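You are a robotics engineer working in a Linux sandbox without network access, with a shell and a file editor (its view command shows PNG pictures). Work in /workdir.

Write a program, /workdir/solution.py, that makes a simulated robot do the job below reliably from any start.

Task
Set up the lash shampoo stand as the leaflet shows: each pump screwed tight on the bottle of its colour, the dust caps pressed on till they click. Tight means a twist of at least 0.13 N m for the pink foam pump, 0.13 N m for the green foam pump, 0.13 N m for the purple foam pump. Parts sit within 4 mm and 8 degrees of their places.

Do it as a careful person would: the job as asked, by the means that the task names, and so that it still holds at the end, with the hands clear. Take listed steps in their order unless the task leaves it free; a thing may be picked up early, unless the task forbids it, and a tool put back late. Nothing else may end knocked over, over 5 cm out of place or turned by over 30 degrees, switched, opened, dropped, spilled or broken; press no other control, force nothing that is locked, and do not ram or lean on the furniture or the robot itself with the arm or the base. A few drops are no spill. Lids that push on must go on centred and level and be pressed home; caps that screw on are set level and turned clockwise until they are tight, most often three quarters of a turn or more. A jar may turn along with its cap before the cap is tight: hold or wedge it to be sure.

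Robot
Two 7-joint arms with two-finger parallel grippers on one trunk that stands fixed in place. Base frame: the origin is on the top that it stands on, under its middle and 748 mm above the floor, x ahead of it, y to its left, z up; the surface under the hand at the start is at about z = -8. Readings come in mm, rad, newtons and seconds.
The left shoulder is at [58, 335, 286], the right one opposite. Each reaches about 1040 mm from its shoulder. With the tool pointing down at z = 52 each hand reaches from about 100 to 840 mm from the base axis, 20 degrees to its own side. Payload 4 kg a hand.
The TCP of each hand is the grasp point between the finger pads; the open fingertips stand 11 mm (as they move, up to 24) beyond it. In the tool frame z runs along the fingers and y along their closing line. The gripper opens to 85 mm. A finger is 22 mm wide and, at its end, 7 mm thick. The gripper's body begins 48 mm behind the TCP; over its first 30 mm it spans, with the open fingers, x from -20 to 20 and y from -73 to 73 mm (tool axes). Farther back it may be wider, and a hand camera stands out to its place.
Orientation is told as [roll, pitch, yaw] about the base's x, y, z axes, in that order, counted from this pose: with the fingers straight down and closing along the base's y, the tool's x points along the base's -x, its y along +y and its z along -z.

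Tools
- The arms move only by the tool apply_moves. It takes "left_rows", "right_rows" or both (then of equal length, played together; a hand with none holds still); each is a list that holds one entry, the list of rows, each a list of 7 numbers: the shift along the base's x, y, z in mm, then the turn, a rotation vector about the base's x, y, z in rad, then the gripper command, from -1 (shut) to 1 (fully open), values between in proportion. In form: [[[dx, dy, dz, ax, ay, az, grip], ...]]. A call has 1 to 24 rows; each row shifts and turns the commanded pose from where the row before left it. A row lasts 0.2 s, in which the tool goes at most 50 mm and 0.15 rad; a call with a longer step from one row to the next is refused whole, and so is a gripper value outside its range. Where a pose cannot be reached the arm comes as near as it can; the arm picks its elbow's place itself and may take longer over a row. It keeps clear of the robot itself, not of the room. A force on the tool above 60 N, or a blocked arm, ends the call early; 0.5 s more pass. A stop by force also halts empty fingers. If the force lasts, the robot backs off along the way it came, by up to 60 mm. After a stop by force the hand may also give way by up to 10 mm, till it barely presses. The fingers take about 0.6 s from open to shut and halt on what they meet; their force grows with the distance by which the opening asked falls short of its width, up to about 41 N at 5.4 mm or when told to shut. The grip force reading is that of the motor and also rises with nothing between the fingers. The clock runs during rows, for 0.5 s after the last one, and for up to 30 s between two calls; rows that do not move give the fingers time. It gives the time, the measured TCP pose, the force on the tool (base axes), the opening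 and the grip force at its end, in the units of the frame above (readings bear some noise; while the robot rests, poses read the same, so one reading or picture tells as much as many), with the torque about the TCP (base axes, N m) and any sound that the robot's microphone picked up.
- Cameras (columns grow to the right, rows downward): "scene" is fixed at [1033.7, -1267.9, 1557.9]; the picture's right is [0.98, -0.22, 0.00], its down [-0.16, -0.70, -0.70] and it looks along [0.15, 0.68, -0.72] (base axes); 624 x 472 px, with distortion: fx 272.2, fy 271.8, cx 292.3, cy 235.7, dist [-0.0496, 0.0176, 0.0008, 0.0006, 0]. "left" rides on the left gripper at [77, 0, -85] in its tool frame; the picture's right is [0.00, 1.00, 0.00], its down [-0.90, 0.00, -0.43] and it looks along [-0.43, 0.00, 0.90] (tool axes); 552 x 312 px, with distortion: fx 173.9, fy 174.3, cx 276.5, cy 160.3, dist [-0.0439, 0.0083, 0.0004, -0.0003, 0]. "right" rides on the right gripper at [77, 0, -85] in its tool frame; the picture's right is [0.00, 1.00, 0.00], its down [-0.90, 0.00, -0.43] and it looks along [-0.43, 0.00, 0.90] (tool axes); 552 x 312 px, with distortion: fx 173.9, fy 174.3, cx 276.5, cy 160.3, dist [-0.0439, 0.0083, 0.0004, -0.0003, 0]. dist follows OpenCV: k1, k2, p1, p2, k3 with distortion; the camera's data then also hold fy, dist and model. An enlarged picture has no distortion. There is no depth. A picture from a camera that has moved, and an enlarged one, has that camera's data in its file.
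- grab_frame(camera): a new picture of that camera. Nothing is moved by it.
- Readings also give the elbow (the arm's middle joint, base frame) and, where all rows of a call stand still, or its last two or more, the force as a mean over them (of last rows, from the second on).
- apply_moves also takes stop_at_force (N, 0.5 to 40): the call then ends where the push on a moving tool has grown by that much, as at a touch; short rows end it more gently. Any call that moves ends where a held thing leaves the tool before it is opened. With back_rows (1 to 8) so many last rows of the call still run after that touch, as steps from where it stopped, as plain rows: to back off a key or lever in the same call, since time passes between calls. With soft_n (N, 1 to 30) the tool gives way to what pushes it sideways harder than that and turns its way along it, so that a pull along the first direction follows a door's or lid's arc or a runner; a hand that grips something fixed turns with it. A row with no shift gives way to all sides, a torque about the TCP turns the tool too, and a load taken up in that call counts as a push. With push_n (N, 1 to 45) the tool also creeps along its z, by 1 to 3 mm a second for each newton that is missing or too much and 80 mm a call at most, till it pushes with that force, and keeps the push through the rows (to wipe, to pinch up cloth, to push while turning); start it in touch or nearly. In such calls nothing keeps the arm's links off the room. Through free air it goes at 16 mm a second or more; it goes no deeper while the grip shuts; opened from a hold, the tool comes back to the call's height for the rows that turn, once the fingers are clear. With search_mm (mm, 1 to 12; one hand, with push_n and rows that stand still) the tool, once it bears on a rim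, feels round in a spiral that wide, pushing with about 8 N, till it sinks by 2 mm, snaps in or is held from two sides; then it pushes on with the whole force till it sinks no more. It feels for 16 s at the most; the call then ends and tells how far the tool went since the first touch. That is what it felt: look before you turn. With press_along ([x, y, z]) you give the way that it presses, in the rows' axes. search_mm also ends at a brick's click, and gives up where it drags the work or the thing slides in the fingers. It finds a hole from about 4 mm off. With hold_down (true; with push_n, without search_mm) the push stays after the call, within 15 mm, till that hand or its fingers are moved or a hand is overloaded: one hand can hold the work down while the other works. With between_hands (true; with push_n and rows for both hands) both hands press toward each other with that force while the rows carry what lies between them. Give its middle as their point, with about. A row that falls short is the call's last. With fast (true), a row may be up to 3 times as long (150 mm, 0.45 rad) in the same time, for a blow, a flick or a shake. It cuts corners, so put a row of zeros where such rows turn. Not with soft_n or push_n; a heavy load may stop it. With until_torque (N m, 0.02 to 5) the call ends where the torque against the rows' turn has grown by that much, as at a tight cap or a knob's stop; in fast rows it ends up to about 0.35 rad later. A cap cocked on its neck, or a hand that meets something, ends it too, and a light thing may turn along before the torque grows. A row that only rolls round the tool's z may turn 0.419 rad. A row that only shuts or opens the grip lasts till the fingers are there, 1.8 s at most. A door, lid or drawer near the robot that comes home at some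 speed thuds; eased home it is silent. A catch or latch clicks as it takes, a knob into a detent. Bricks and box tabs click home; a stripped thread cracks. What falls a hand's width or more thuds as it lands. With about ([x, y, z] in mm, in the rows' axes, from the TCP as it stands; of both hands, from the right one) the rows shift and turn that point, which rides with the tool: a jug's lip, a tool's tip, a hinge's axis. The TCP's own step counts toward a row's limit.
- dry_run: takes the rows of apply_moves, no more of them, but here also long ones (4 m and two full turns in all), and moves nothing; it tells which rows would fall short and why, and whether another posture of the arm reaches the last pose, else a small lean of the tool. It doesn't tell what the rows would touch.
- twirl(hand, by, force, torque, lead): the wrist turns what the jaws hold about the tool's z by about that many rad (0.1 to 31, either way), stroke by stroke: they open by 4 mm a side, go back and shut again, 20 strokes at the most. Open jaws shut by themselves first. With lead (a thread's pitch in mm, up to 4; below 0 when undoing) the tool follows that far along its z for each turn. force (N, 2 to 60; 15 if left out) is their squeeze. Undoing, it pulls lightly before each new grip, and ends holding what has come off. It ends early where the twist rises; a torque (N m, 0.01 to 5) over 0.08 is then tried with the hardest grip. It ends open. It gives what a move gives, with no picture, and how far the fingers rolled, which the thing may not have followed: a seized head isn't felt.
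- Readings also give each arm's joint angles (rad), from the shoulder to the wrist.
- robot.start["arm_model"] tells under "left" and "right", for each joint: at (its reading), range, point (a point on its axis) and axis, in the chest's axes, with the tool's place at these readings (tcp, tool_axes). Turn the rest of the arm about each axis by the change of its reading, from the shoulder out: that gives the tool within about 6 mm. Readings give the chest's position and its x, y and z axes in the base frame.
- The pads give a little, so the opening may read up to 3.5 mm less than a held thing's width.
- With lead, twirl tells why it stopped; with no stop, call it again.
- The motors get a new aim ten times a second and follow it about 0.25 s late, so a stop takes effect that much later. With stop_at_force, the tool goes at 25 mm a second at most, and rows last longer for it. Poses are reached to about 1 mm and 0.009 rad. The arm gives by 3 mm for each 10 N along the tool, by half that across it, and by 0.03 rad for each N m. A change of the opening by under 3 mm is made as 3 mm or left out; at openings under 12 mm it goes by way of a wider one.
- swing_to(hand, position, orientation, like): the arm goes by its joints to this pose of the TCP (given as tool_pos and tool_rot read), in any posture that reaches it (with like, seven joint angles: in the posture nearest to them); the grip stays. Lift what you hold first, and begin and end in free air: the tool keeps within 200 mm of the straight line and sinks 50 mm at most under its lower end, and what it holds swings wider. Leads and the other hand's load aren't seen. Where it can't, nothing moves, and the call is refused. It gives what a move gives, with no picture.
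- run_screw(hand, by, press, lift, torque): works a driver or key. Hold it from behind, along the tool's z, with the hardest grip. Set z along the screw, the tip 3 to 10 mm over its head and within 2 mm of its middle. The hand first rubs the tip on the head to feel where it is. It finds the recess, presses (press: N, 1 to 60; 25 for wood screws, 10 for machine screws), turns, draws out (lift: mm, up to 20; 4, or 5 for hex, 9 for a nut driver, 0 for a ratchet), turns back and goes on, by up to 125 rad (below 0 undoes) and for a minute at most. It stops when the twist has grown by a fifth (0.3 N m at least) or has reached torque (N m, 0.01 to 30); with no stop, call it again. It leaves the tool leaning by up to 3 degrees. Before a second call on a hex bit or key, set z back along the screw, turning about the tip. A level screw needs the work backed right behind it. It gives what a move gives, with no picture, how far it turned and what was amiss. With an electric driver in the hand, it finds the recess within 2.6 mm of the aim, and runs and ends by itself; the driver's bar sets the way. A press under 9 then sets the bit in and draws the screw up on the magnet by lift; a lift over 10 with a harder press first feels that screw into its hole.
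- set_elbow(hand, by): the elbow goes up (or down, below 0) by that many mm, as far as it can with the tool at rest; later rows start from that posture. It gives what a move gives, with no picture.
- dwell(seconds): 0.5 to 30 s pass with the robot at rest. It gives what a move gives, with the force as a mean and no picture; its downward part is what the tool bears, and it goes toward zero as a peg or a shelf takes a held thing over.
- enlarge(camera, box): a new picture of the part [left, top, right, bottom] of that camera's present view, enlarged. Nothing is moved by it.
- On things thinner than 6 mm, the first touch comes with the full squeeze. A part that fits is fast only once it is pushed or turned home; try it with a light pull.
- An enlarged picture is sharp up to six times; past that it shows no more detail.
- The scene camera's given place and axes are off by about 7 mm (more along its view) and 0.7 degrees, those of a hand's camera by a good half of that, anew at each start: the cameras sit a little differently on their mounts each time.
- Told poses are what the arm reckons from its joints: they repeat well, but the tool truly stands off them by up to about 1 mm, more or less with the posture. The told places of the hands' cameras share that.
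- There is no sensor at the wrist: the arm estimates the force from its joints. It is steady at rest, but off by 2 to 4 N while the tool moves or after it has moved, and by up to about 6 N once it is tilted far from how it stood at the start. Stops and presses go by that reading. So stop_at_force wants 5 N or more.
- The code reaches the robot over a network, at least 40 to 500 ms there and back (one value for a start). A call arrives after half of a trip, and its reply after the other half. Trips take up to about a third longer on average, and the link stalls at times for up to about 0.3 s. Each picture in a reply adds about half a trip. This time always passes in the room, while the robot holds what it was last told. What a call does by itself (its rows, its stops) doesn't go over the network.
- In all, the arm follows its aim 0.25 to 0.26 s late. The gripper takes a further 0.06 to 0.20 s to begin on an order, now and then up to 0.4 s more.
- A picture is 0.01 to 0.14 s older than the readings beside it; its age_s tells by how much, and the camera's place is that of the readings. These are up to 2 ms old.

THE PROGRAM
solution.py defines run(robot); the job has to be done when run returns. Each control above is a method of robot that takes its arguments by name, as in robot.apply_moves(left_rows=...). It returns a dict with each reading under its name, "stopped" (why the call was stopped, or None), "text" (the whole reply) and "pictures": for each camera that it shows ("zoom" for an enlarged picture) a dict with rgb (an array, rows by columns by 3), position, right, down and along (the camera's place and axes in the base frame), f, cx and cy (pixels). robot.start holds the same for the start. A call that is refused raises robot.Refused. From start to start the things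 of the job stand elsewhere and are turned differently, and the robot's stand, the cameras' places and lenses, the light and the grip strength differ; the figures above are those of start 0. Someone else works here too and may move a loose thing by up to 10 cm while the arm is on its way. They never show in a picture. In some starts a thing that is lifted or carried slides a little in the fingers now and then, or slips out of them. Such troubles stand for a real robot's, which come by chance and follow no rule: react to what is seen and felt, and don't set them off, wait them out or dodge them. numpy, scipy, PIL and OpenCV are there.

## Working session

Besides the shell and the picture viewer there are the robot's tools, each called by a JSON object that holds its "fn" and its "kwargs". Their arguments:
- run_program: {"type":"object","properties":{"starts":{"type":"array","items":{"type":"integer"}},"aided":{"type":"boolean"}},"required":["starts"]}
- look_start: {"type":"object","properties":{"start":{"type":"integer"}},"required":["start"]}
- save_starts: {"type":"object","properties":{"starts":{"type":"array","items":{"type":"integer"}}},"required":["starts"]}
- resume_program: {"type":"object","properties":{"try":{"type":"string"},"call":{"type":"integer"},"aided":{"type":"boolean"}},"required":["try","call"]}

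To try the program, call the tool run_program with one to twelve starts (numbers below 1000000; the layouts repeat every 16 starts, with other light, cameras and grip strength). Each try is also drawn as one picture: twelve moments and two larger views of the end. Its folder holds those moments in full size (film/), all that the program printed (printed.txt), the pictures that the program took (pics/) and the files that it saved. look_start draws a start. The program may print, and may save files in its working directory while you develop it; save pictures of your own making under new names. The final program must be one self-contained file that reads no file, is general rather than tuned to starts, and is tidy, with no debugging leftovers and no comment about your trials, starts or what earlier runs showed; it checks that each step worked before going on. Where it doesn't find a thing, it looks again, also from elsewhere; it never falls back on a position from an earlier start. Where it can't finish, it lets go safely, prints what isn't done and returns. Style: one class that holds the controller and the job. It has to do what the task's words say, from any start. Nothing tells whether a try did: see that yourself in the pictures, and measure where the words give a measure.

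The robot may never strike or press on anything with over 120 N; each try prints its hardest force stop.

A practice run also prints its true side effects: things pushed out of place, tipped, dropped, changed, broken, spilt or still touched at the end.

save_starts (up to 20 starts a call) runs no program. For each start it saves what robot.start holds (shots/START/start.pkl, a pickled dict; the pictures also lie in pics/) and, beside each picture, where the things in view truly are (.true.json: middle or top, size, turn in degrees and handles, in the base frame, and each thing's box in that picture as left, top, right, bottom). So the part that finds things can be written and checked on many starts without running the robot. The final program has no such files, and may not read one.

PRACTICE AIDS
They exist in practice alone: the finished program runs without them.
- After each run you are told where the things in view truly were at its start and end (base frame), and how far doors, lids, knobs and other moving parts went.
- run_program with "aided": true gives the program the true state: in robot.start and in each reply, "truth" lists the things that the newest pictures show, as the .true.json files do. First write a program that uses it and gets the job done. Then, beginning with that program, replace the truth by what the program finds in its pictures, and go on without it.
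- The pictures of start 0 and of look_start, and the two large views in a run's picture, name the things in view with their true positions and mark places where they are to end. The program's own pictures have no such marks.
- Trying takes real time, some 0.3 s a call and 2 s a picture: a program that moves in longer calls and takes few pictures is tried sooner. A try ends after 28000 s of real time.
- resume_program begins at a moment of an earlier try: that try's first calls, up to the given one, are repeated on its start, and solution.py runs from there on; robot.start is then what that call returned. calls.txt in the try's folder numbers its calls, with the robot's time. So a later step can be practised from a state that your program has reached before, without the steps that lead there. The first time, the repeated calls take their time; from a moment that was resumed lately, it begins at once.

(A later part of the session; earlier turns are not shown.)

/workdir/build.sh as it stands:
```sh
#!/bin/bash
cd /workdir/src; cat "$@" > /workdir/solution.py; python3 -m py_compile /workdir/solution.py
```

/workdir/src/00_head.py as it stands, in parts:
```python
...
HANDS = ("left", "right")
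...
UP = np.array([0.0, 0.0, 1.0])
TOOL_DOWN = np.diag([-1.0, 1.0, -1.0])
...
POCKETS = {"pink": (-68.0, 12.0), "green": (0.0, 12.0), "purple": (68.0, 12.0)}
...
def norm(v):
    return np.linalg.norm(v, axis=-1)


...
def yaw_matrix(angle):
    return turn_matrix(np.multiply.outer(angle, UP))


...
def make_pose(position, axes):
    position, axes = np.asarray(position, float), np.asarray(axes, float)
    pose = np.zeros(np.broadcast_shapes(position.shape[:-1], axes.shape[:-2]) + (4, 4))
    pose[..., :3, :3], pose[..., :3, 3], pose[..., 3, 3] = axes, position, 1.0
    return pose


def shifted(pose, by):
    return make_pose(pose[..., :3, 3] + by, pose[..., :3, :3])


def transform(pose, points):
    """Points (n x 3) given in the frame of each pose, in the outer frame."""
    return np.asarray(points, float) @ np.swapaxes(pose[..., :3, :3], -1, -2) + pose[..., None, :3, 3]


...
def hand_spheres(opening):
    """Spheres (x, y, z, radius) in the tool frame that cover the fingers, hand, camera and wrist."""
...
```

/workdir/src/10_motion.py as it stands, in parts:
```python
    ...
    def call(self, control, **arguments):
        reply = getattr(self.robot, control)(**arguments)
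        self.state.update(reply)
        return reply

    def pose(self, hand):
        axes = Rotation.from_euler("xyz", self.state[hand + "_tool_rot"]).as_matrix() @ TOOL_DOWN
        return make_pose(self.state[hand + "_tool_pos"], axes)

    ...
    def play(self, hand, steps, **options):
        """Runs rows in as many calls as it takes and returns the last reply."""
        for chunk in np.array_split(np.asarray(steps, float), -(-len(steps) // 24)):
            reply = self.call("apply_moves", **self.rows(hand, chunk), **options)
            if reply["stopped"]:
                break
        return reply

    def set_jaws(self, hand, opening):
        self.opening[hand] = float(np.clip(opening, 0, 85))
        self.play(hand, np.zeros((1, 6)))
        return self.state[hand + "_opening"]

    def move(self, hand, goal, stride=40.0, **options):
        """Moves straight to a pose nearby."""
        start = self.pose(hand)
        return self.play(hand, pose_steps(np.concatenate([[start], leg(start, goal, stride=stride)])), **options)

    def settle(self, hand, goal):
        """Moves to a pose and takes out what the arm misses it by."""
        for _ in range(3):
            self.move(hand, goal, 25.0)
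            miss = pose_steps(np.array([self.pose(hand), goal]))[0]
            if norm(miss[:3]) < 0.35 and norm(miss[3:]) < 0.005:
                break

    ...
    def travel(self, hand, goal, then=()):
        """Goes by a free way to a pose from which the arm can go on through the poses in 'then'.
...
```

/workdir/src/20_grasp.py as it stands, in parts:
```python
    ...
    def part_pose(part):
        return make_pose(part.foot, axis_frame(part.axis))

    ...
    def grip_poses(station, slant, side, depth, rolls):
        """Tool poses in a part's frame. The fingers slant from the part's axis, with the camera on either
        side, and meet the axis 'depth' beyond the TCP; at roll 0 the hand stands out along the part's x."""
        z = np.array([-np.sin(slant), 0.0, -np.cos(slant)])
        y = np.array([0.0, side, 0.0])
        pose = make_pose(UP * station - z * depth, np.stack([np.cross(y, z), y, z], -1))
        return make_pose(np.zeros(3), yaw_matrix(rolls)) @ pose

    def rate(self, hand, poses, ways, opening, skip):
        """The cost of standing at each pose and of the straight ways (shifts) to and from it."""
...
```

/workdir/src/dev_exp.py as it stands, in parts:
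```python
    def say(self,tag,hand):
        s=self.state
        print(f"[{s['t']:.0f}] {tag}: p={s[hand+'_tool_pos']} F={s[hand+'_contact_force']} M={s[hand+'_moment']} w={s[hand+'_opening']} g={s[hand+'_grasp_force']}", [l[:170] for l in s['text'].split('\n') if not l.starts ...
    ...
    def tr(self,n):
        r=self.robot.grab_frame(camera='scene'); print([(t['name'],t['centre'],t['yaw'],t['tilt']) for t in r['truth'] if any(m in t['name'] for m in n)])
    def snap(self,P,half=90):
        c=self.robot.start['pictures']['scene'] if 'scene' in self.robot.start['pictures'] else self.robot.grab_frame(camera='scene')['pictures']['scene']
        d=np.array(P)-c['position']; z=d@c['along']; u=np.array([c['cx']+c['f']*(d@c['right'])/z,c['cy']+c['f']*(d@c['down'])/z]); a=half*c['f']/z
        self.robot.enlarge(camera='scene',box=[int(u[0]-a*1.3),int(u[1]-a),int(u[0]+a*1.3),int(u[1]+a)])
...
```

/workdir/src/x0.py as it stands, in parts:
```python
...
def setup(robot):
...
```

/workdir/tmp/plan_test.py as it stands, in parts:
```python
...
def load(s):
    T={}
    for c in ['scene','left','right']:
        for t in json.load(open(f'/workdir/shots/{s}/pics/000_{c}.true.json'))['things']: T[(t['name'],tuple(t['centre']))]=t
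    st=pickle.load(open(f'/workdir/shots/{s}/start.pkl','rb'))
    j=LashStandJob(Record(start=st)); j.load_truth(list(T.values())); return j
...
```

```bash
cd /workdir && cat > src/x1.py <<'EOF'

def run(robot):
    j=setup(robot); h='left'; j.opening[h]=27
    j.play(h,np.zeros((4,6)),push_n=2); j.say('unload',h)
    j.set_jaws(h,46); j.say('open',h); j.play(h,[[0,0,0,0,0,0.4]]*11); j.say('back',h); j.set_jaws(h,27); j.say('shut',h)
    j.tr(['pink f','foamer stand'])
    j.play(h,np.zeros((5,6)),push_n=30); j.say('push',h)
    for k in range(12):
        j.play(h,[[0,0,0,0,0,-0.06]]*5,push_n=30); j.say('turn',h); print(j.state['left_joint angles'][6],j.state['left_tool_rot'][2])
        j.tr(['pink f'])
        if j.state['stopped']: break
    j.snap(j.pose(h)[:3,3])
EOF
./build.sh 00_head.py 10_motion.py 20_grasp.py dev_truth.py dev_exp.py x0.py x1.py
```

```text
(no output)
```

{"fn": "resume_program", "kwargs": {"try": "015_start0", "call": 133, "aided": true}}

```text
start 0: the program ran to its end; ended at 198 s after 31 calls; force stops 0; side effects: foamer bottle pink is still touched; foamer pump pink is still touched; picture: runs/017_start0/film.png
truly, at the start (base frame, mm): foamer stand middle [460.0, -53.0, 8.0], turned -64.0 degrees; pink foamer bottle middle [366.0, -166.0, 45.0], turned 146.0 degrees; green foamer bottle middle [418.0, -305.0, 45.0], turned 46.0 degrees; purple foamer bottle middle [239.0, -175.0, 45.0], turned -148.0 degrees; cleansing brush middle [252.0, -246.0, 47.0], turned 49.0 degrees; cleansing brush middle [305.0, -185.0, 47.0], turned 49.0 degrees; pink foam pump middle [783.0, 386.0, 10.0], turned -159.0 degrees; clear dust cap middle [645.0, 1.0, 9.0], turned 4.0 degrees; green foam pump middle [546.0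, 381.0, 10.0], turned -48.0 degrees; clear dust cap middle [742.0, 120.0, 15.0], turned 68.0 degrees; purple foam pump middle [641.0, 204.0, 16.0], turned -23.0 degrees; clear dust cap middle [781.0, 159.0, 15.0], turned 126.0 degrees; pump tray middle [673.0, 182.0, 33.0], turned 48.0 degrees; bottle tray middle [324.0, -255.0, 7.0], turned 49.0 degrees; lash shampoo stand leaflet middle [253.0, 150.0, 124.0], turned 43.0 degrees; pink staff t-shirt middle [344.0, 597.0, 40.0], its own corners (two of the hem, then the upper outer ends) [[420.0, 541.0, 0.0], [324.0, 590.0, -2.0], [490.0, 640.0, 8.0], [356.0, 507.0, -2.0]], the middle of its top edge [283.0, 695.0, 1.0], 12% lying open
truly, at the end (base frame, mm): foamer stand middle [460.0, -53.0, 8.0], turned -64.0 degrees; pink foamer bottle middle [443.0, 12.0, 47.0], turned -12.0 degrees; green foamer bottle middle [472.0, -49.0, 47.0], turned 31.0 degrees; purple foamer bottle middle [500.0, -110.0, 47.0], turned 72.0 degrees; cleansing brush middle [252.0, -246.0, 47.0], turned 49.0 degrees; cleansing brush middle [305.0, -185.0, 47.0], turned 49.0 degrees; pink foam pump middle [443.0, 12.0, 70.0], turned 152.0 degrees; clear dust cap middle [645.0, 1.0, 9.0], turned 4.0 degrees; green foam pump middle [499.0, 253.0, 17.0], turned -96.0 degrees; purple foam pump middle [641.0, 204.0, 16.0], turned -22.0 degrees; lash shampoo stand leaflet middle [253.0, 150.0, 124.0], turned 43.0 degrees; pump tray middle [673.0, 182.0, 33.0], turned 48.0 degrees; bottle tray middle [324.0, -255.0, 7.0], turned 49.0 degrees
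.9, 28.3] M=[0.03, 0.22, 0.05] w=36.9 g=34.5 []
-0.618 -2.468
[('pink foamer bottle', [442.0, 12.0, 47.0], 143.0, 1), ('pink foam pump', [443.0, 12.0, 71.0], -19.0, 1)]
[181] turn: p=[443.3, 12.9, 102.2] F=[-1.1, 3.4, 28.2] M=[-0.07, 0.31, 0.16] w=36.9 g=34.4 []
-0.358 -2.768
[('pink foamer bottle', [443.0, 13.0, 47.0], 139.0, 0), ('pink foam pump', [443.0, 12.0, 71.0], -37.0, 0)]
[183] turn: p=[444.1, 12.2, 102.0] F=[-1.4, 3.3, 29.1] M=[0.03, 0.4, 0.09] w=36.9 g=34.9 []
-0.105 -3.067
[('pink foamer bottle', [443.0, 12.0, 47.0], 129.0, 1), ('pink foam pump', [443.0, 12.0, 71.0], -54.0, 1)]
[184] turn: p=[444.1, 12.9, 100.6] F=[-2.6, 4.6, 31.2] M=[0.03, 0.13, 0.27] w=36.9 g=34.6 []
0.154 2.916
[('pink foamer bottle', [443.0, 13.0, 47.0], 124.0, 1), ('pink foam pump', [443.0, 13.0, 70.0], -70.0, 1)]
[186] turn: p=[443.8, 12.3, 100.6] F=[-1.8, 3.5, 28.9] M=[0.09, 0.39, 0.07] w=36.9 g=34.8 []
0.398 2.616
[('pink foamer bottle', [443.0, 12.0, 47.0], 107.0, 1), ('pink foam pump', [443.0, 12.0, 70.0], -87.0, 1)]
[188] turn: p=[443.5, 12.2, 100.5] F=[-1.6, 4.2, 30.8] M=[-0.13, 0.57, 0.17] w=36.9 g=35.4 []
0.646 2.318
[('pink foamer bottle', [443.0, 12.0, 47.0], 90.0, 1), ('pink foam pump', [443.0, 12.0, 70.0], -105.0, 1)]
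[189] turn: p=[443.5, 11.8, 100.5] F=[-2.5, 3.3, 28.0] M=[0.01, 0.39, 0.08] w=36.9 g=34.7 []
0.892 2.012
[('pink foamer bottle', [443.0, 12.0, 47.0], 73.0, 1), ('pink foam pump', [443.0, 12.0, 70.0], -122.0, 1)]
[191] turn: p=[443.1, 11.9, 100.5] F=[-3.2, 5.9, 28.2] M=[-0.19, 0.56, 0.24] w=36.9 g=34.7 []
1.133 1.715
[('pink foamer bottle', [443.0, 12.0, 47.0], 56.0, 1), ('pink foam pump', [443.0, 12.0, 71.0], -139.0, 1)]
[193] turn: p=[443.1, 11.7, 100.4] F=[-2.7, 4.7, 29.4] M=[0.07, 0.68, 0.2] w=36.9 g=34.4 []
1.374 1.414
[('pink foamer bottle', [443.0, 12.0, 47.0], 39.0, 1), ('pink foam pump', [443.0, 12.0, 70.0], -156.0, 1)]
[194] turn: p=[442.7, 12.2, 100.2] F=[-4.5, 4.9, 29.5] M=[0.2, 0.52, 0.08] w=36.9 g=35.2 []
1.611 1.115
[('pink foamer bottle', [443.0, 12.0, 47.0], 22.0, 1), ('pink foam pump', [443.0, 12.0, 70.0], -173.0, 1)]
[196] turn: p=[443.0, 12.1, 99.9] F=[-3.6, 4.9, 30.5] M=[0.06, 0.62, 0.15] w=36.9 g=35.1 []
1.838 0.815
[('pink foamer bottle', [443.0, 12.0, 47.0], 5.0, 1), ('pink foam pump', [443.0, 12.0, 70.0], 169.0, 1)]
[198] turn: p=[442.5, 12.7, 99.7] F=[-3.0, 4.7, 28.0] M=[0.24, 0.39, 0.1] w=36.9 g=35.1 []
2.072 0.515
[('pink foamer bottle', [443.0, 12.0, 47.0], -12.0, 1), ('pink foam pump', [443.0, 12.0, 70.0], 152.0, 1)]
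```

```bash
cd /workdir && cat > src/x1.py <<'EOF'

def run(robot):
    j=setup(robot); h='left'; j.opening[h]=27
    np.set_printoptions(precision=2,suppress=True,linewidth=200)
    def mz(n=6,s=0.5):
        return np.array([j.call('dwell',seconds=s)['left_moment'][2] for _ in range(n)])
    j.play(h,np.zeros((4,6)),push_n=2)
    j.set_jaws(h,46); j.play(h,[[0,0,0.4,0,0,0.4]]*10+[[0,0,0,0,0,-0.1]]*2);  print('free',mz(),mz(2,2)); j.set_jaws(h,27); j.say('shut',h); print(mz())
    j.play(h,np.zeros((5,6)),push_n=44); j.say('push',h); print(mz())
    for k in range(8):
        j.play(h,[[0,0,0,0,0,-0.06]]*5,push_n=44); s=j.state; a=(s['left_tool_pos'][2],s['left_contact_force'],s['left_moment'][2]); m=mz(4); print(a,m,m.mean().round(2),j.state['left_contact_force'][2])
        r=j.robot.grab_frame(camera='scene'); print([t['yaw'] for t in r['truth'] if 'pink f' in t['name']])
        if j.state['stopped']: break
    print(j.call('dwell',seconds=1)['text'][:600])
EOF
./build.sh 00_head.py 10_motion.py 20_grasp.py dev_truth.py dev_exp.py x0.py x1.py
```

```text
(no output)
```

{"fn": "resume_program", "kwargs": {"try": "015_start0", "call": 133, "aided": true}}

```text
start 0: the program ran to its end; ended at 251 s after 74 calls; force stops 0; side effects: foamer bottle pink is still touched; foamer pump pink is still touched; picture: runs/018_start0/film.png
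truly, at the start (base frame, mm): foamer stand middle [460.0, -53.0, 8.0], turned -64.0 degrees; pink foamer bottle middle [366.0, -166.0, 45.0], turned 146.0 degrees; green foamer bottle middle [418.0, -305.0, 45.0], turned 46.0 degrees; purple foamer bottle middle [239.0, -175.0, 45.0], turned -148.0 degrees; cleansing brush middle [252.0, -246.0, 47.0], turned 49.0 degrees; cleansing brush middle [305.0, -185.0, 47.0], turned 49.0 degrees; pink foam pump middle [783.0, 386.0, 10.0], turned -159.0 degrees; clear dust cap middle [645.0, 1.0, 9.0], turned 4.0 degrees; green foam pump middle [546.0, 381.0, 10.0], turned -48.0 degrees; clear dust cap middle [742.0, 120.0, 15.0], turned 68.0 degrees; purple foam pump middle [641.0, 204.0, 16.0], turned -23.0 degrees; clear dust cap middle [781.0, 159.0, 15.0], turned 126.0 degrees; pump tray middle [673.0, 182.0, 33.0], turned 48.0 degrees; bottle tray middle [324.0, -255.0, 7.0], turned 49.0 degrees; lash shampoo stand leaflet middle [253.0, 150.0, 124.0], turned 43.0 degrees; pink staff t-shirt middle [344.0, 597.0, 40.0], its own corners (two of the hem, then the upper outer ends) [[420.0, 541.0, 0.0], [324.0, 590.0, -2.0], [490.0, 640.0, 8.0], [356.0, 507.0, -2.0]], the middle of its top edge [283.0, 695.0, 1.0], 12% lying open
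truly, at the end (base frame, mm): foamer stand middle [461.0, -54.0, 8.0], turned -64.0 degrees; pink foamer bottle middle [444.0, 12.0, 47.0], turned 26.0 degrees; green foamer bottle middle [472.0, -50.0, 47.0], turned 31.0 degrees; purple foamer bottle middle [501.0, -111.0, 47.0], turned 72.0 degrees; cleansing brush middle [252.0, -246.0, 47.0], turned 49.0 degrees; cleansing brush middle [305.0, -185.0, 47.0], turned 49.0 degrees; pink foam pump middle [444.0, 11.0, 71.0], turned -138.0 degrees; clear dust cap middle [645.0, 1.0, 9.0], turned 4.0 degrees; green foam pump middle [499.0, 253.0, 17.0], turned -96.0 degrees; purple foam pump middle [641.0, 204.0, 16.0], turned -22.0 degrees; lash shampoo stand leaflet middle [253.0, 150.0, 124.0], turned 43.0 degrees; pump tray middle [673.0, 182.0, 33.0], turned 48.0 degrees; bottle tray middle [324.0, -255.0, 7.0], turned 49.0 degrees
free [-0.07 -0.07 -0.07 -0.07 -0.07 -0.07] [-0.08 -0.07]
[187] shut: p=[441.1, 13.6, 107.6] F=[1.6, 1.1, -0.5] M=[-0.1, 0.1, -0.07] w=36.9 g=34.7 []
[-0.07 -0.07 -0.08 -0.07 -0.07 -0.07]
[195] push: p=[443.7, 13.0, 101.9] F=[-5.2, 4.5, 37.7] M=[0.22, 0.28, 0.08] w=36.9 g=34.7 []
[0.09 0.09 0.1  0.1  0.12 0.13]
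(101.0, [-6.2, 5.1, 44.3], 0.26) [0.17 0.14 0.14 0.14] 0.15 44.1
[141.0, -18.0]
(100.9, [-5.7, 4.6, 45.9], 0.31) [0.29 0.18 0.17 0.17] 0.2 43.6
[127.0, -35.0]
(100.8, [-4.4, 5.2, 41.8], 0.23) [0.13 0.13 0.12 0.12] 0.12 41.8
[112.0, -53.0]
(100.7, [-5.3, 3.9, 43.7], 0.38) [0.16 0.14 0.13 0.13] 0.14 43.9
[95.0, -70.0]
(100.5, [-5.5, 4.1, 43.5], 0.19) [0.06 0.05 0.04 0.03] 0.04 43.3
[78.0, -87.0]
(100.7, [-6.2, 6.3, 45.6], 0.26) [0.09 0.06 0.06 0.06] 0.07 45.6
[61.0, -104.0]
(100.6, [-4.8, 5.1, 43.4], 0.24) [0.12 0.1  0.09 0.1 ] 0.1 43.2
[43.0, -121.0]
(100.6, [-5.9, 6.3, 44.3], 0.24) [0.07 0.03 0.03 0.04] 0.04 44.4
[26.0, -138.0]
t: 251.2
left_tool_pos: [443.3, 11.1, 100.5]
left_tool_rot: [0.002, 0.011, 1.11]
left_contact_force: [-5.9, 6.5, 44.4]
left_mean force: [-5.89, 6.49, 44.57]
left_moment: [0.2, 0.88, 0.03]
left_opening: 36.9
left_grasp_force: 34.5
left_joint angles: [0.89, 0.681, 0.33, 1.627, -0.283, 0.881, 1.583]
left_elbow: [231.9, 126.2, 611.9]
right_tool_pos: [379.2, -559.8, 339.1]
right_tool_rot: [-0.005, 0.002, -2.201]
right_contact_force: [-1.8, 0.8, -2.0]
right_mean force: [-1.87, 0.86, -2.01]
right_moment: [-0.05, -0.17, -0.04]
right_opening: 50.5
right_grasp_force: 0.1
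right_joint angles: [-0.557, 0.2
```

```bash
cd /workdir && cat > tmp/t4.py <<'EOF'
exec(open('/workdir/tmp/plan_test.py').read().split("if __name__")[0])
np.set_printoptions(precision=1,suppress=True,linewidth=200)
for s in [0,1,2,3,4,5,6,7,8,9,10,11,28,13,30,15]:
    j=load(s)
    out=[]
    for p in j.parts:
        if p.kind=='bottle': p.foot=transform(j.stand,[(*POCKETS[p.colour],-24.5)])[0]
    j.parts=[p for p in j.parts if p.kind!='pump']
    for b in [p for p in j.parts if p.kind=='bottle']:
        r={}
        for h in HANDS:
            best=(np.inf,)
            for sl in (70,78,86):
                rolls=np.radians(np.arange(0,360,5.))
                P=j.part_pose(b)@j.grip_poses(55,np.radians(sl),1,10,rolls)
                c=j.rate(h,P,[-50*P[:,:3,2]],50,[b])
                best=min(best,(c.min(),sl))
            P=make_pose(b.foot+UP*110,yaw_matrix(np.radians(np.arange(0,360,10.)))@TOOL_DOWN)
            c=j.rate(h,P,[UP*50],48,[b])
            r[h]=(round(best[0],1),int(np.isfinite(c).sum()))
        ok=(np.isfinite(r['left'][0]) and r['right'][1]>8) or (np.isfinite(r['right'][0]) and r['left'][1]>8)
        out.append(f"{b.colour[:3]} L{r['left'][0]}/{r['left'][1]} R{r['right'][0]}/{r['right'][1]} {'ok' if ok else 'NO'}")
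    print(s,j.stand[:2,3],round(np.degrees(np.arctan2(j.stand[1,0],j.stand[0,0]))),out)
EOF
python3 tmp/t4.py
```

```text
0 [460. -53.] -64 ['pin L2.7/33 Rinf/33 ok', 'gre L3.0/33 Rinf/33 ok', 'pur L1.5/33 R0.5/33 ok']
1 [489. -35.] 59 ['pin L1.7/33 R0.7/33 ok', 'gre Linf/33 R3.4/33 ok', 'pur L2.6/33 Rinf/33 ok']
2 [495. -72.] -39 ['pin L1.0/33 Rinf/33 ok', 'gre L2.4/34 R2.4/33 ok', 'pur L2.4/33 R0.4/33 ok']
3 [446.   0.] -107 ['pin Linf/33 Rinf/33 NO', 'gre Linf/33 Rinf/33 NO', 'pur L2.2/33 R0.7/33 ok']
4 [514.  90.] -112 ['pin L0.4/33 Rinf/33 ok', 'gre Linf/33 Rinf/33 NO', 'pur L1.4/33 R0.4/33 ok']
5 [592. 127.] -92 ['pin L0.8/33 Rinf/0 NO', 'gre Linf/33 Rinf/0 NO', 'pur L2.1/33 R0.4/33 ok']
6 [440.  -3.] -43 ['pin L2.0/33 Rinf/33 ok', 'gre L1.8/33 Rinf/33 ok', 'pur L1.0/33 R0.5/33 ok']
7 [606. 344.] -165 ['pin L0.6/33 Rinf/0 NO', 'gre L1.3/34 R2.7/0 ok', 'pur L1.5/33 R2.5/0 ok']
8 [434.  20.] 105 ['pin L1.4/33 R0.6/33 ok', 'gre Linf/33 Rinf/33 NO', 'pur L1.8/33 Rinf/33 ok']
9 [492.  14.] 141 ['pin L1.4/33 R0.4/33 ok', 'gre L0.8/33 R2.9/33 ok', 'pur L2.0/33 Rinf/33 ok']
10 [502. -58.] 26 ['pin L1.4/33 R1.3/33 ok', 'gre Linf/34 R1.0/33 ok', 'pur L3.8/33 R0.7/34 ok']
11 [490. -33.] -139 ['pin L1.2/33 R1.9/33 ok', 'gre Linf/33 R0.9/33 ok', 'pur L2.5/33 R0.9/33 ok']
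28 [518. -36.] 103 ['pin L0.8/33 R0.5/33 ok', 'gre L2.7/33 Rinf/33 ok', 'pur L0.8/33 Rinf/34 ok']
13 [530. -30.] 167 ['pin L2.0/34 R0.4/33 ok', 'gre L1.7/33 R4.1/33 ok', 'pur L1.9/33 R1.9/34 ok']
30 [477. -63.] -48 ['pin L1.0/33 Rinf/33 ok', 'gre L1.4/33 R5.8/33 ok', 'pur L1.6/33 R0.4/33 ok']
15 [652. 202.] 132 ['pin L0.5/34 R0.4/0 ok', 'gre L2.8/33 Rinf/0 NO', 'pur L0.9/34 Rinf/0 NO']
```

```bash
cd /workdir && cat > src/x1.py <<'EOF'

def run(robot):
    j=setup(robot); h='left'; j.opening[h]=27
    np.set_printoptions(precision=2,suppress=True,linewidth=200)
    j.parts=[p for p in j.parts if not(p.kind=='pump' and p.colour=='green')]
    p=[p for p in j.parts if p.kind=='pump' and p.colour=='pink'][0]; b=[p for p in j.parts if p.kind=='bottle' and p.colour=='pink'][0]
    p.foot=b.foot+UP*14; p.axis=UP
    j.play(h,np.zeros((4,6)),push_n=2)
    j.set_jaws(h,50); j.move(h,shifted(j.pose(h),UP*80))
    rolls=np.radians(np.arange(0,360,5.)); P=j.part_pose(b)@j.grip_poses(55,np.radians(86),1,14,rolls)
    c=j.rate(h,P,[-50*P[:,:3,2]],50,[b,p]); i=np.argmin(c); goal=P[i]; print(c[i],np.degrees(rolls[i]))
    print(j.travel(h,shifted(goal,-50*goal[:3,2]),[goal])); j.settle(h,goal); j.set_jaws(h,20); j.say('hold',h)
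    h='right'; j.opening[h]=48
    # camera away from the holder: tool x along heading roll+180
    g=make_pose(p.foot+UP*95,yaw_matrix(rolls[i]+0.5)@TOOL_DOWN)
    print(j.travel(h,shifted(g,UP*90),[g])); j.move(h,g,stop_at_force=8); j.settle(h,g); j.say('top',h); j.snap(p.foot+UP*90,150)
    for stroke in range(4):
        j.set_jaws(h,0); j.say('shut',h)
        for k in range(5):
            r=j.play(h,[[0,0,-0.02,0,0,-0.05]]*4); a=r[h+'_moment'][2]; m=j.call('dwell',seconds=1)
            r2=j.robot.grab_frame(camera='scene'); y=[t['yaw'] for t in r2['truth'] if 'pink f' in t['name']]
            print(a,m['right_moment'][2],m['left_moment'][2],m['right_contact_force'][2],y,r['stopped'],[l for l in r['text'].split('\n') if 'sound' in l or 'heard' in l or 'crack' in l])
        j.set_jaws(h,46); j.play(h,[[0,0,0,0,0,0.25]]*4)
EOF
./build.sh 00_head.py 10_motion.py 20_grasp.py dev_truth.py dev_exp.py x0.py x1.py
```

```text
(no output)
```

{"fn": "resume_program", "kwargs": {"try": "015_start0", "call": 133, "aided": true}}

```text
start 0: the program ran to its end; ended at 271 s after 90 calls; force stops 3, the hardest at 77 N; side effects: foamer bottle pink is still touched; foamer pump pink is still touched; picture: runs/019_start0/film.png
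truly, at the start (base frame, mm): foamer stand middle [460.0, -53.0, 8.0], turned -64.0 degrees; pink foamer bottle middle [366.0, -166.0, 45.0], turned 146.0 degrees; green foamer bottle middle [418.0, -305.0, 45.0], turned 46.0 degrees; purple foamer bottle middle [239.0, -175.0, 45.0], turned -148.0 degrees; cleansing brush middle [252.0, -246.0, 47.0], turned 49.0 degrees; cleansing brush middle [305.0, -185.0, 47.0], turned 49.0 degrees; pink foam pump middle [783.0, 386.0, 10.0], turned -159.0 degrees; clear dust cap middle [645.0, 1.0, 9.0], turned 4.0 degrees; green foam pump middle [546.0, 381.0, 10.0], turned -48.0 degrees; clear dust cap middle [742.0, 120.0, 15.0], turned 68.0 degrees; purple foam pump middle [641.0, 204.0, 16.0], turned -23.0 degrees; clear dust cap middle [781.0, 159.0, 15.0], turned 126.0 degrees; pump tray middle [673.0, 182.0, 33.0], turned 48.0 degrees; bottle tray middle [324.0, -255.0, 7.0], turned 49.0 degrees; lash shampoo stand leaflet middle [253.0, 150.0, 124.0], turned 43.0 degrees; pink staff t-shirt middle [344.0, 597.0, 40.0], its own corners (two of the hem, then the upper outer ends) [[420.0, 541.0, 0.0], [324.0, 590.0, -2.0], [490.0, 640.0, 8.0], [356.0, 507.0, -2.0]], the middle of its top edge [283.0, 695.0, 1.0], 12% lying open
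truly, at the end (base frame, mm): foamer stand middle [460.0, -53.0, 8.0], turned -65.0 degrees; pink foamer bottle middle [443.0, 17.0, 48.0], turned 148.0 degrees; green foamer bottle middle [472.0, -48.0, 47.0], turned 31.0 degrees; purple foamer bottle middle [500.0, -109.0, 47.0], turned 72.0 degrees; cleansing brush middle [305.0, -185.0, 47.0], turned 49.0 degrees; pink foam pump middle [443.0, 18.0, 72.0], turned 7.0 degrees; clear dust cap middle [645.0, 1.0, 9.0], turned 4.0 degrees; green foam pump middle [499.0, 253.0, 17.0], turned -96.0 degrees; purple foam pump middle [641.0, 204.0, 16.0], turned -22.0 degrees; lash shampoo stand leaflet middle [253.0, 150.0, 124.0], turned 43.0 degrees; pump tray middle [673.0, 182.0, 33.0], turned 48.0 degrees; bottle tray middle [324.0, -255.0, 7.0], turned 49.0 degrees
inf 0.0
False
[178] hold: p=[448.3, 13.8, 111.3] F=[3.4, -0.8, 0.0] M=[0.05, 0.23, 0.04] w=36.9 g=41.3 []
True
[190] top: p=[448.9, 19.6, 158.0] F=[-1.9, 0.1, 3.0] M=[-0.16, -0.01, -0.13] w=47.7 g=0.2 ['stops so far: 3, the hardest at 77 N', 'stopped in row 4 (right hand): the force on the tool passed its limit at 73 N (the readings are from after the stop) (hand on the other arm); the commanded pose is now th']
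[191] shut: p=[450.8, 18.5, 158.0] F=[-0.2, -1.9, 4.0] M=[0.11, -0.06, -0.02] w=0.0 g=31.8 ['stops so far: 3, the hardest at 77 N']
0.01 -0.01 0.05 4.1 [147.0, 6.0] None []
-0.01 -0.01 0.09 2.3 [147.0, 6.0] None []
0.14 0.13 -0.06 3.0 [147.0, 6.0] None []
0.22 0.22 -0.03 2.3 [147.0, 6.0] None []
0.09 0.09 -0.07 2.1 [147.0, 6.0] None []
[212] shut: p=[450.5, 17.9, 158.0] F=[0.0, -1.6, 2.2] M=[0.04, 0.0, 0.03] w=0.0 g=30.6 ['stops so far: 3, the hardest at 77 N']
-0.09 -0.09 -0.05 1.4 [147.0, 6.0] None []
0.01 0.02 -0.04 2.2 [147.0, 6.0] None []
0.16 0.18 -0.23 2.7 [147.0, 6.0] None []
0.07 0.07 -0.22 2.7 [147.0, 6.0] None []
0.18 0.17 -0.11 2.1 [147.0, 6.0] None []
[232] shut: p=[450.6, 18.0, 157.9] F=[-1.6, -0.9, 2.7] M=[-0.12, -0.1, -0.11] w=0.0 g=31.8 ['stops so far: 3, the hardest at 77 N']
0.01 0.01 0.0 2.3 [147.0, 6.0] None []
0.01 0.0 -0.01 2.0 [147.0, 6.0] None []
0.12 0.12 0.06 1.7 [147.0, 6.0] None []
0.13 0.12 0.07 0.8 [147.0, 6.0] None []
0.11 0.1 -0.03 1.6 [147.0, 6.0] None []
[252] shut: p=[450.2, 18.1, 158.1] F=[-1.5, -2.4, 2.5] M=[0.14, -0.24, -0.01] w=0.0 g=29.8 ['stops so far: 3, the hardest at 77 N']
0.05 0.05 -0.06 1.7 [147.0, 6.0] None []
-0.08 -0.1 -0.06 1.9 [147.0, 7.0] None []
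0.18 0.18 -0.07 1.5 [147.0, 6.0] None []
-0.03 -0.02 0.08 2.0 [147.0, 7.0] None []
0.11 0.09 0.07 1.9 [147.0, 7.0] None []
```

```bash
cd /workdir && python3 - <<'EOF'
s=open('src/x1.py').read()
a=s.index('    rolls=np.radians'); b=s.index('    for stroke')
s=s[:a]+'''    rolls=np.radians(np.arange(0,360,5.)); best=[]
    for sl in (70,74,78,82):
        P=j.part_pose(b)@j.grip_poses(55,np.radians(sl),1,14,rolls); c=j.rate(h,P,[-50*P[:,:3,2]],50,[b,p]); i=np.argmin(c); best.append((c[i]-sl*0.1,sl,i,P[i]))
    c,sl,i,goal=min(best,key=lambda x:x[0]); print(c,sl,np.degrees(rolls[i])); assert np.isfinite(c)
    assert j.travel(h,shifted(goal,-50*goal[:3,2]),[goal]); j.settle(h,goal); j.set_jaws(h,20); j.say('hold',h)
    h='right'; j.opening[h]=48
    A=hand_spheres(40); Aw=transform(j.pose('left'),A[:,:3])
    def sep(g):
        B=hand_spheres(48); return (norm(transform(g,B[:,:3])[:,None]-Aw[None])-B[:,3,None]-A[None,:,3]).min()
    G=lambda y:make_pose(p.foot+UP*97,yaw_matrix(y)@TOOL_DOWN)
    ys=np.arange(-np.pi,np.pi,0.1); sc=[min(min(sep(G(y-d)),sep(shifted(G(y-d),UP*40))) for d in(0,.3,.6,1)) for y in ys]; y=ys[np.argmax(sc)]; print(y,max(sc)); assert max(sc)>0
    g=G(y)
    assert j.travel(h,shifted(g,UP*130),[g]); j.move(h,g,stop_at_force=8); j.say('top',h); assert not j.state['stopped']; j.settle(h,g); j.snap(p.foot+UP*90,150)
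'''+s[b:]
open('src/x1.py','w').write(s)
EOF
./build.sh 00_head.py 10_motion.py 20_grasp.py dev_truth.py dev_exp.py x0.py x1.py
```

```text
(no output)
```

{"fn": "resume_program", "kwargs": {"try": "015_start0", "call": 133, "aided": true}}

```text
start 0: the program ran to its end; ended at 272 s after 88 calls; force stops 0; side effects: foamer bottle pink is still touched; picture: runs/020_start0/film.png
truly, at the start (base frame, mm): foamer stand middle [460.0, -53.0, 8.0], turned -64.0 degrees; pink foamer bottle middle [366.0, -166.0, 45.0], turned 146.0 degrees; green foamer bottle middle [418.0, -305.0, 45.0], turned 46.0 degrees; purple foamer bottle middle [239.0, -175.0, 45.0], turned -148.0 degrees; cleansing brush middle [252.0, -246.0, 47.0], turned 49.0 degrees; cleansing brush middle [305.0, -185.0, 47.0], turned 49.0 degrees; pink foam pump middle [783.0, 386.0, 10.0], turned -159.0 degrees; clear dust cap middle [645.0, 1.0, 9.0], turned 4.0 degrees; green foam pump middle [546.0, 381.0, 10.0], turned -48.0 degrees; clear dust cap middle [742.0, 120.0, 15.0], turned 68.0 degrees; purple foam pump middle [641.0, 204.0, 16.0], turned -23.0 degrees; clear dust cap middle [781.0, 159.0, 15.0], turned 126.0 degrees; pump tray middle [673.0, 182.0, 33.0], turned 48.0 degrees; bottle tray middle [324.0, -255.0, 7.0], turned 49.0 degrees; lash shampoo stand leaflet middle [253.0, 150.0, 124.0], turned 43.0 degrees; pink staff t-shirt middle [344.0, 597.0, 40.0], its own corners (two of the hem, then the upper outer ends) [[420.0, 541.0, 0.0], [324.0, 590.0, -2.0], [490.0, 640.0, 8.0], [356.0, 507.0, -2.0]], the middle of its top edge [283.0, 695.0, 1.0], 12% lying open
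truly, at the end (base frame, mm): foamer stand middle [461.0, -53.0, 8.0], turned -65.0 degrees; pink foamer bottle middle [442.0, 12.0, 47.0], turned 147.0 degrees; green foamer bottle middle [472.0, -49.0, 47.0], turned 31.0 degrees; purple foamer bottle middle [500.0, -110.0, 47.0], turned 72.0 degrees; cleansing brush middle [305.0, -185.0, 47.0], turned 49.0 degrees; pink foam pump middle [442.0, 12.0, 69.0], turned 130.0 degrees; clear dust cap middle [645.0, 1.0, 9.0], turned 4.0 degrees; green foam pump middle [499.0, 253.0, 17.0], turned -96.0 degrees; purple foam pump middle [641.0, 204.0, 16.0], turned -22.0 degrees; lash shampoo stand leaflet middle [253.0, 150.0, 124.0], turned 43.0 degrees; pump tray middle [673.0, 182.0, 33.0], turned 48.0 degrees; bottle tray middle [324.0, -255.0, 7.0], turned 49.0 degrees
-4.353577578433181 70 75.0
[182] hold: p=[445.3, 26.4, 58.8] F=[3.2, -1.2, 2.9] M=[0.47, -0.15, -0.53] w=39.1 g=40.9 []
2.2584073464102117 9.166489206791404
[192] top: p=[441.0, 12.5, 110.4] F=[-0.6, 0.3, 0.1] M=[-0.12, 0.02, 0.07] w=47.7 g=0.1 []
[196] shut: p=[441.9, 13.7, 110.5] F=[0.6, 1.6, 0.7] M=[0.0, 0.03, 0.08] w=36.9 g=40.4 []
0.07 0.09 -0.49 -0.8 [147.0, -13.0] None []
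0.04 0.0 -0.56 -0.4 [147.0, -25.0] None []
0.05 0.04 -0.59 -1.5 [147.0, -36.0] None []
-0.01 -0.02 -0.46 -0.9 [147.0, -47.0] None []
0.1 0.09 -0.47 -1.5 [147.0, -59.0] None []
[216] shut: p=[441.7, 13.8, 111.1] F=[0.1, 0.2, 0.6] M=[0.0, 0.12, -0.01] w=36.3 g=40.7 []
-0.01 0.0 -0.52 -0.3 [147.0, -70.0] None []
0.01 0.02 -0.54 -0.9 [147.0, -81.0] None []
0.09 0.07 -0.53 -1.3 [147.0, -93.0] None []
0.1 0.09 -0.52 -0.9 [147.0, -105.0] None []
0.04 0.04 -0.51 -1.1 [147.0, -116.0] None []
[235] shut: p=[441.9, 13.8, 111.3] F=[-0.9, -0.5, -0.1] M=[0.09, -0.1, 0.04] w=36.9 g=40.6 []
0.04 0.02 -0.62 -0.8 [147.0, -127.0] None []
-0.03 -0.03 -0.58 -1.3 [147.0, -139.0] None []
0.06 0.06 -0.62 -1.9 [147.0, -150.0] None []
-0.01 -0.02 -0.64 -1.4 [147.0, -162.0] None []
0.06 0.06 -0.67 -1.4 [147.0, -173.0] None []
[254] shut: p=[442.2, 13.9, 110.8] F=[-0.7, 0.1, -0.7] M=[-0.04, 0.02, -0.02] w=36.9 g=40.6 []
0.01 0.01 -0.76 0.0 [147.0, 176.0] None []
-0.01 -0.01 -0.86 0.0 [147.0, 164.0] None []
0.08 0.08 -0.88 -0.2 [147.0, 153.0] None []
0.07 0.05 -0.6 -0.4 [147.0, 141.0] None []
-0.03 -0.09 -0.6 -1.0 [147.0, 129.0] None []
```

```bash
cd /workdir && tail -2 runs/020_start0/calls.txt; cat > src/x1.py <<'EOF'

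def run(robot):
    j=setup(robot); h='right'; j.opening['left']=20; j.opening[h]=46
    np.set_printoptions(precision=2,suppress=True,linewidth=200)
    for stroke in range(8):
        j.set_jaws(h,0); out=[]
        for k in range(10):
            r=j.play(h,[[0,0,-0.02,0,0,-0.05]]*2); out.append(r[h+'_moment'][2])
            t=[l for l in r['text'].split('\n') if not l.startswith(('left_','right_','t:','chest'))]
            if t: print(k,t)
        r2=j.robot.grab_frame(camera='scene'); y=[(t['yaw'],t['centre'][2]) for t in r2['truth'] if 'pink f' in t['name']]
        print(np.array(out),y,r['right_contact_force'],r['right_tool_pos'][2])
        j.set_jaws(h,46); j.play(h,[[0,0,0,0,0,0.25]]*4)
EOF
./build.sh 00_head.py 10_motion.py 20_grasp.py dev_truth.py dev_exp.py x0.py x1.py
```

```text
220 270.2 s apply_moves
221 271.6 s apply_moves
```

{"fn": "resume_program", "kwargs": {"try": "020_start0", "call": 221, "aided": true}}

```text
start 0: the program ran to its end; ended at 383 s after 112 calls; force stops 0; side effects: foamer bottle pink is still touched; picture: runs/021_start0/film.png
truly, at the start (base frame, mm): foamer stand middle [460.0, -53.0, 8.0], turned -64.0 degrees; pink foamer bottle middle [366.0, -166.0, 45.0], turned 146.0 degrees; green foamer bottle middle [418.0, -305.0, 45.0], turned 46.0 degrees; purple foamer bottle middle [239.0, -175.0, 45.0], turned -148.0 degrees; cleansing brush middle [252.0, -246.0, 47.0], turned 49.0 degrees; cleansing brush middle [305.0, -185.0, 47.0], turned 49.0 degrees; pink foam pump middle [783.0, 386.0, 10.0], turned -159.0 degrees; clear dust cap middle [645.0, 1.0, 9.0], turned 4.0 degrees; green foam pump middle [546.0, 381.0, 10.0], turned -48.0 degrees; clear dust cap middle [742.0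, 120.0, 15.0], turned 68.0 degrees; purple foam pump middle [641.0, 204.0, 16.0], turned -23.0 degrees; clear dust cap middle [781.0, 159.0, 15.0], turned 126.0 degrees; pump tray middle [673.0, 182.0, 33.0], turned 48.0 degrees; bottle tray middle [324.0, -255.0, 7.0], turned 49.0 degrees; lash shampoo stand leaflet middle [253.0, 150.0, 124.0], turned 43.0 degrees; pink staff t-shirt middle [344.0, 597.0, 40.0], its own corners (two of the hem, then the upper outer ends) [[420.0, 541.0, 0.0], [324.0, 590.0, -2.0], [490.0, 640.0, 8.0], [356.0, 507.0, -2.0]], the middle of its top edge [283.0, 695.0, 1.0], 12% lying open
truly, at the end (base frame, mm): foamer stand middle [461.0, -54.0, 8.0], turned -65.0 degrees; pink foamer bottle middle [442.0, 12.0, 47.0], turned 147.0 degrees; green foamer bottle middle [472.0, -49.0, 47.0], turned 31.0 degrees; purple foamer bottle middle [500.0, -110.0, 47.0], turned 72.0 degrees; cleansing brush middle [305.0, -185.0, 47.0], turned 49.0 degrees; pink foam pump middle [442.0, 12.0, 69.0], turned 101.0 degrees; clear dust cap middle [645.0, 1.0, 9.0], turned 4.0 degrees; green foam pump middle [499.0, 253.0, 17.0], turned -96.0 degrees; purple foam pump middle [641.0, 204.0, 16.0], turned -22.0 degrees; lash shampoo stand leaflet middle [253.0, 150.0, 124.0], turned 43.0 degrees; pump tray middle [673.0, 182.0, 33.0], turned 48.0 degrees; bottle tray middle [324.0, -255.0, 7.0], turned 49.0 degrees
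88 0.75] [(146.0, 47.0), (100.0, 69.0)] [0.5, 1.2, -0.5] 110.5
0 ["right joints allow a turn about the tool's z of: [2.094, -5.585]"]
1 ["right joints allow a turn about the tool's z of: [2.094, -5.76]"]
2 ["right joints allow a turn about the tool's z of: [1.92, -5.76]"]
3 ["right joints allow a turn about the tool's z of: [1.92, -5.934]"]
4 ["right joints allow a turn about the tool's z of: [1.745, -5.934]"]
5 ["right joints allow a turn about the tool's z of: [1.571, -6.109]"]
6 ["right joints allow a turn about the tool's z of: [1.571, -6.283]"]
7 ["right joints allow a turn about the tool's z of: [1.396, -6.283]"]
8 ["right joints allow a turn about the tool's z of: [1.396, -6.283]"]
9 ["right joints allow a turn about the tool's z of: [1.222, -6.283]"]
[0.61 0.4  0.65 0.9  0.73 0.58 0.52 0.62 0.89 0.71] [(146.0, 47.0), (100.0, 69.0)] [-0.5, 0.7, 0.1] 110.6
0 ["right joints allow a turn about the tool's z of: [2.094, -5.585]"]
1 ["right joints allow a turn about the tool's z of: [2.094, -5.76]"]
2 ["right joints allow a turn about the tool's z of: [1.92, -5.76]"]
3 ["right joints allow a turn about the tool's z of: [1.92, -5.934]"]
4 ["right joints allow a turn about the tool's z of: [1.745, -5.934]"]
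5 ["right joints allow a turn about the tool's z of: [1.571, -6.109]"]
6 ["right joints allow a turn about the tool's z of: [1.571, -6.283]"]
7 ["right joints allow a turn about the tool's z of: [1.396, -6.283]"]
8 ["right joints allow a turn about the tool's z of: [1.396, -6.283]"]
9 ["right joints allow a turn about the tool's z of: [1.222, -6.283]"]
[0.63 0.39 0.5  0.9  0.8  0.65 0.38 0.71 0.87 0.76] [(146.0, 47.0), (100.0, 69.0)] [-0.2, 1.2, -0.1] 110.8
0 ["right joints allow a turn about the tool's z of: [2.094, -5.585]"]
1 ["right joints allow a turn about the tool's z of: [2.094, -5.76]"]
2 ["right joints allow a turn about the tool's z of: [1.92, -5.76]"]
3 ["right joints allow a turn about the tool's z of: [1.92, -5.934]"]
4 ["right joints allow a turn about the tool's z of: [1.745, -5.934]"]
5 ["right joints allow a turn about the tool's z of: [1.745, -6.109]"]
6 ["right joints allow a turn about the tool's z of: [1.571, -6.283]"]
7 ["right joints allow a turn about the tool's z of: [1.396, -6.283]"]
8 ["right joints allow a turn about the tool's z of: [1.396, -6.283]"]
9 ["right joints allow a turn about the tool's z of: [1.222, -6.283]"]
[0.65 0.42 0.52 0.93 0.83 0.6  0.49 0.62 0.81 0.71] [(146.0, 47.0), (100.0, 69.0)] [0.3, 1.4, -0.8] 110.6
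```

```bash
cd /workdir && grep -v "joints allow" runs/021_start0/printed.txt
```

```text
[0.03 0.11 0.22 0.2  0.23 0.46 0.34 0.63 0.84 0.65] [(146.0, 47.0), (100.0, 69.0)] [0.5, 0.2, 0.7] 110.7
[0.54 0.39 0.63 0.95 0.66 0.47 0.4  0.6  0.83 0.73] [(146.0, 47.0), (100.0, 69.0)] [0.5, -0.1, -0.7] 110.6
[0.53 0.33 0.53 0.81 0.65 0.63 0.42 0.64 0.84 0.8 ] [(146.0, 47.0), (100.0, 69.0)] [0.7, 1.0, 0.3] 110.9
[0.57 0.42 0.61 0.84 0.82 0.57 0.41 0.7  0.78 0.75] [(146.0, 47.0), (100.0, 69.0)] [1.5, 0.1, -1.3] 110.9
[0.65 0.45 0.7  0.85 0.77 0.5  0.36 0.68 0.88 0.75] [(146.0, 47.0), (100.0, 69.0)] [0.5, 1.2, -0.5] 110.5
[0.61 0.4  0.65 0.9  0.73 0.58 0.52 0.62 0.89 0.71] [(146.0, 47.0), (100.0, 69.0)] [-0.5, 0.7, 0.1] 110.6
[0.63 0.39 0.5  0.9  0.8  0.65 0.38 0.71 0.87 0.76] [(146.0, 47.0), (100.0, 69.0)] [-0.2, 1.2, -0.1] 110.8
[0.65 0.42 0.52 0.93 0.83 0.6  0.49 0.62 0.81 0.71] [(146.0, 47.0), (100.0, 69.0)] [0.3, 1.4, -0.8] 110.6
```

```bash
cd /workdir && cat > src/x1.py <<'EOF'

def run(robot):
    j=setup(robot); j.opening['left']=20; j.opening['right']=46
    np.set_printoptions(precision=2,suppress=True,linewidth=200)
    h='left'; j.set_jaws(h,52); p=j.pose(h); j.move(h,shifted(p,-90*p[:3,2]))
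    h='right'
    def yaws():
        r2=j.robot.grab_frame(camera='scene'); y=[(t['yaw'],t['centre'][2],t['tilt']) for t in r2['truth'] if 'pink f' in t['name']]; return y,(y[1][0]-y[0][0]+180)%360-180 if len(y)>1 else None
    p=j.pose(h); p[:3,3]=[441.5,12.7,69-57.5+86.5+23.7+1.5]; j.settle(h,p)
    for P in (15,25,35,45):
        j.set_jaws(h,0); s=j.state; print('shut',s['right_tool_pos'],s['right_opening'],s['right_grasp_force'])
        j.play(h,np.zeros((5,6)),push_n=P); print('push',s['right_tool_pos'],s['right_contact_force'],s['right_opening'])
        out=[]
        for k in range(5):
            r=j.play(h,[[0,0,0,0,0,-0.1]]*2,push_n=P); out.append(r[h+'_moment'][2])
        print(P,np.array(out),s['right_tool_pos'],s['right_contact_force'],s['right_opening'],yaws())
        j.play(h,np.zeros((4,6)),push_n=2); j.set_jaws(h,40); j.play(h,[[0,0,0,0,0,0.25]]*4); j.settle(h,p)
    j.snap(p[:3,3])
EOF
./build.sh 00_head.py 10_motion.py 20_grasp.py dev_truth.py dev_exp.py x0.py x1.py
```

```text
(no output)
```

{"fn": "resume_program", "kwargs": {"try": "020_start0", "call": 221, "aided": true}}

```text
start 0: the program ran to its end; ended at 333 s after 63 calls; force stops 0; side effects: none; picture: runs/022_start0/film.png
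truly, at the start (base frame, mm): foamer stand middle [460.0, -53.0, 8.0], turned -64.0 degrees; pink foamer bottle middle [366.0, -166.0, 45.0], turned 146.0 degrees; green foamer bottle middle [418.0, -305.0, 45.0], turned 46.0 degrees; purple foamer bottle middle [239.0, -175.0, 45.0], turned -148.0 degrees; cleansing brush middle [252.0, -246.0, 47.0], turned 49.0 degrees; cleansing brush middle [305.0, -185.0, 47.0], turned 49.0 degrees; pink foam pump middle [783.0, 386.0, 10.0], turned -159.0 degrees; clear dust cap middle [645.0, 1.0, 9.0], turned 4.0 degrees; green foam pump middle [546.0, 381.0, 10.0], turned -48.0 degrees; clear dust cap middle [742.0, 120.0, 15.0], turned 68.0 degrees; purple foam pump middle [641.0, 204.0, 16.0], turned -23.0 degrees; clear dust cap middle [781.0, 159.0, 15.0], turned 126.0 degrees; pump tray middle [673.0, 182.0, 33.0], turned 48.0 degrees; bottle tray middle [324.0, -255.0, 7.0], turned 49.0 degrees; lash shampoo stand leaflet middle [253.0, 150.0, 124.0], turned 43.0 degrees; pink staff t-shirt middle [344.0, 597.0, 40.0], its own corners (two of the hem, then the upper outer ends) [[420.0, 541.0, 0.0], [324.0, 590.0, -2.0], [490.0, 640.0, 8.0], [356.0, 507.0, -2.0]], the middle of its top edge [283.0, 695.0, 1.0], 12% lying open
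truly, at the end (base frame, mm): foamer stand middle [461.0, -52.0, 8.0], turned -65.0 degrees; pink foamer bottle middle [442.0, 14.0, 47.0], turned -50.0 degrees; green foamer bottle middle [472.0, -48.0, 47.0], turned 30.0 degrees; purple foamer bottle middle [500.0, -109.0, 47.0], turned 72.0 degrees; cleansing brush middle [252.0, -246.0, 47.0], turned 49.0 degrees; cleansing brush middle [305.0, -185.0, 47.0], turned 49.0 degrees; pink foam pump middle [442.0, 14.0, 69.0], turned -95.0 degrees; clear dust cap middle [645.0, 1.0, 9.0], turned 4.0 degrees; green foam pump middle [499.0, 253.0, 17.0], turned -96.0 degrees; purple foam pump middle [641.0, 204.0, 16.0], turned -22.0 degrees; lash shampoo stand leaflet middle [253.0, 150.0, 124.0], turned 43.0 degrees; pump tray middle [673.0, 182.0, 33.0], turned 48.0 degrees; bottle tray middle [324.0, -255.0, 7.0], turned 49.0 degrees
shut [441.7, 12.9, 123.7] 29.4 40.7
push [442.3, 13.8, 123.1] [-2.5, -1.6, 14.9] 29.4
15 [0.04 0.02 0.03 0.05 0.14] [442.9, 15.0, 123.2] [-1.9, -0.9, 14.2] 29.4 ([(99.0, 47.0, 0), (73.0, 69.0, 0)], -26.0)
shut [441.3, 12.7, 123.8] 29.1 41.1
push [442.8, 14.0, 123.4] [-3.7, -2.3, 24.7] 29.1
25 [0.1  0.2  0.12 0.15 0.2 ] [443.3, 15.2, 123.0] [-5.7, -2.3, 24.7] 29.1 ([(62.0, 47.0, 0), (16.0, 69.0, 0)], -46.0)
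shut [441.7, 13.4, 123.4] 29.4 40.8
push [443.3, 15.5, 123.1] [-7.1, -3.0, 34.6] 29.4
35 [0.33 0.14 0.24 0.21 0.2 ] [444.2, 15.9, 122.3] [-5.0, -2.9, 34.8] 29.4 ([(6.0, 47.0, 1), (-40.0, 69.0, 1)], -46.0)
shut [441.8, 13.0, 123.9] 29.1 40.8
push [443.9, 15.2, 123.2] [-7.2, -5.2, 42.8] 29.1
45 [0.27 0.28 0.27 0.21 0.19] [444.8, 16.2, 121.8] [-6.9, -5.6, 44.8] 29.1 ([(-49.0, 47.0, 1), (-95.0, 69.0, 1)], -46.0)
```

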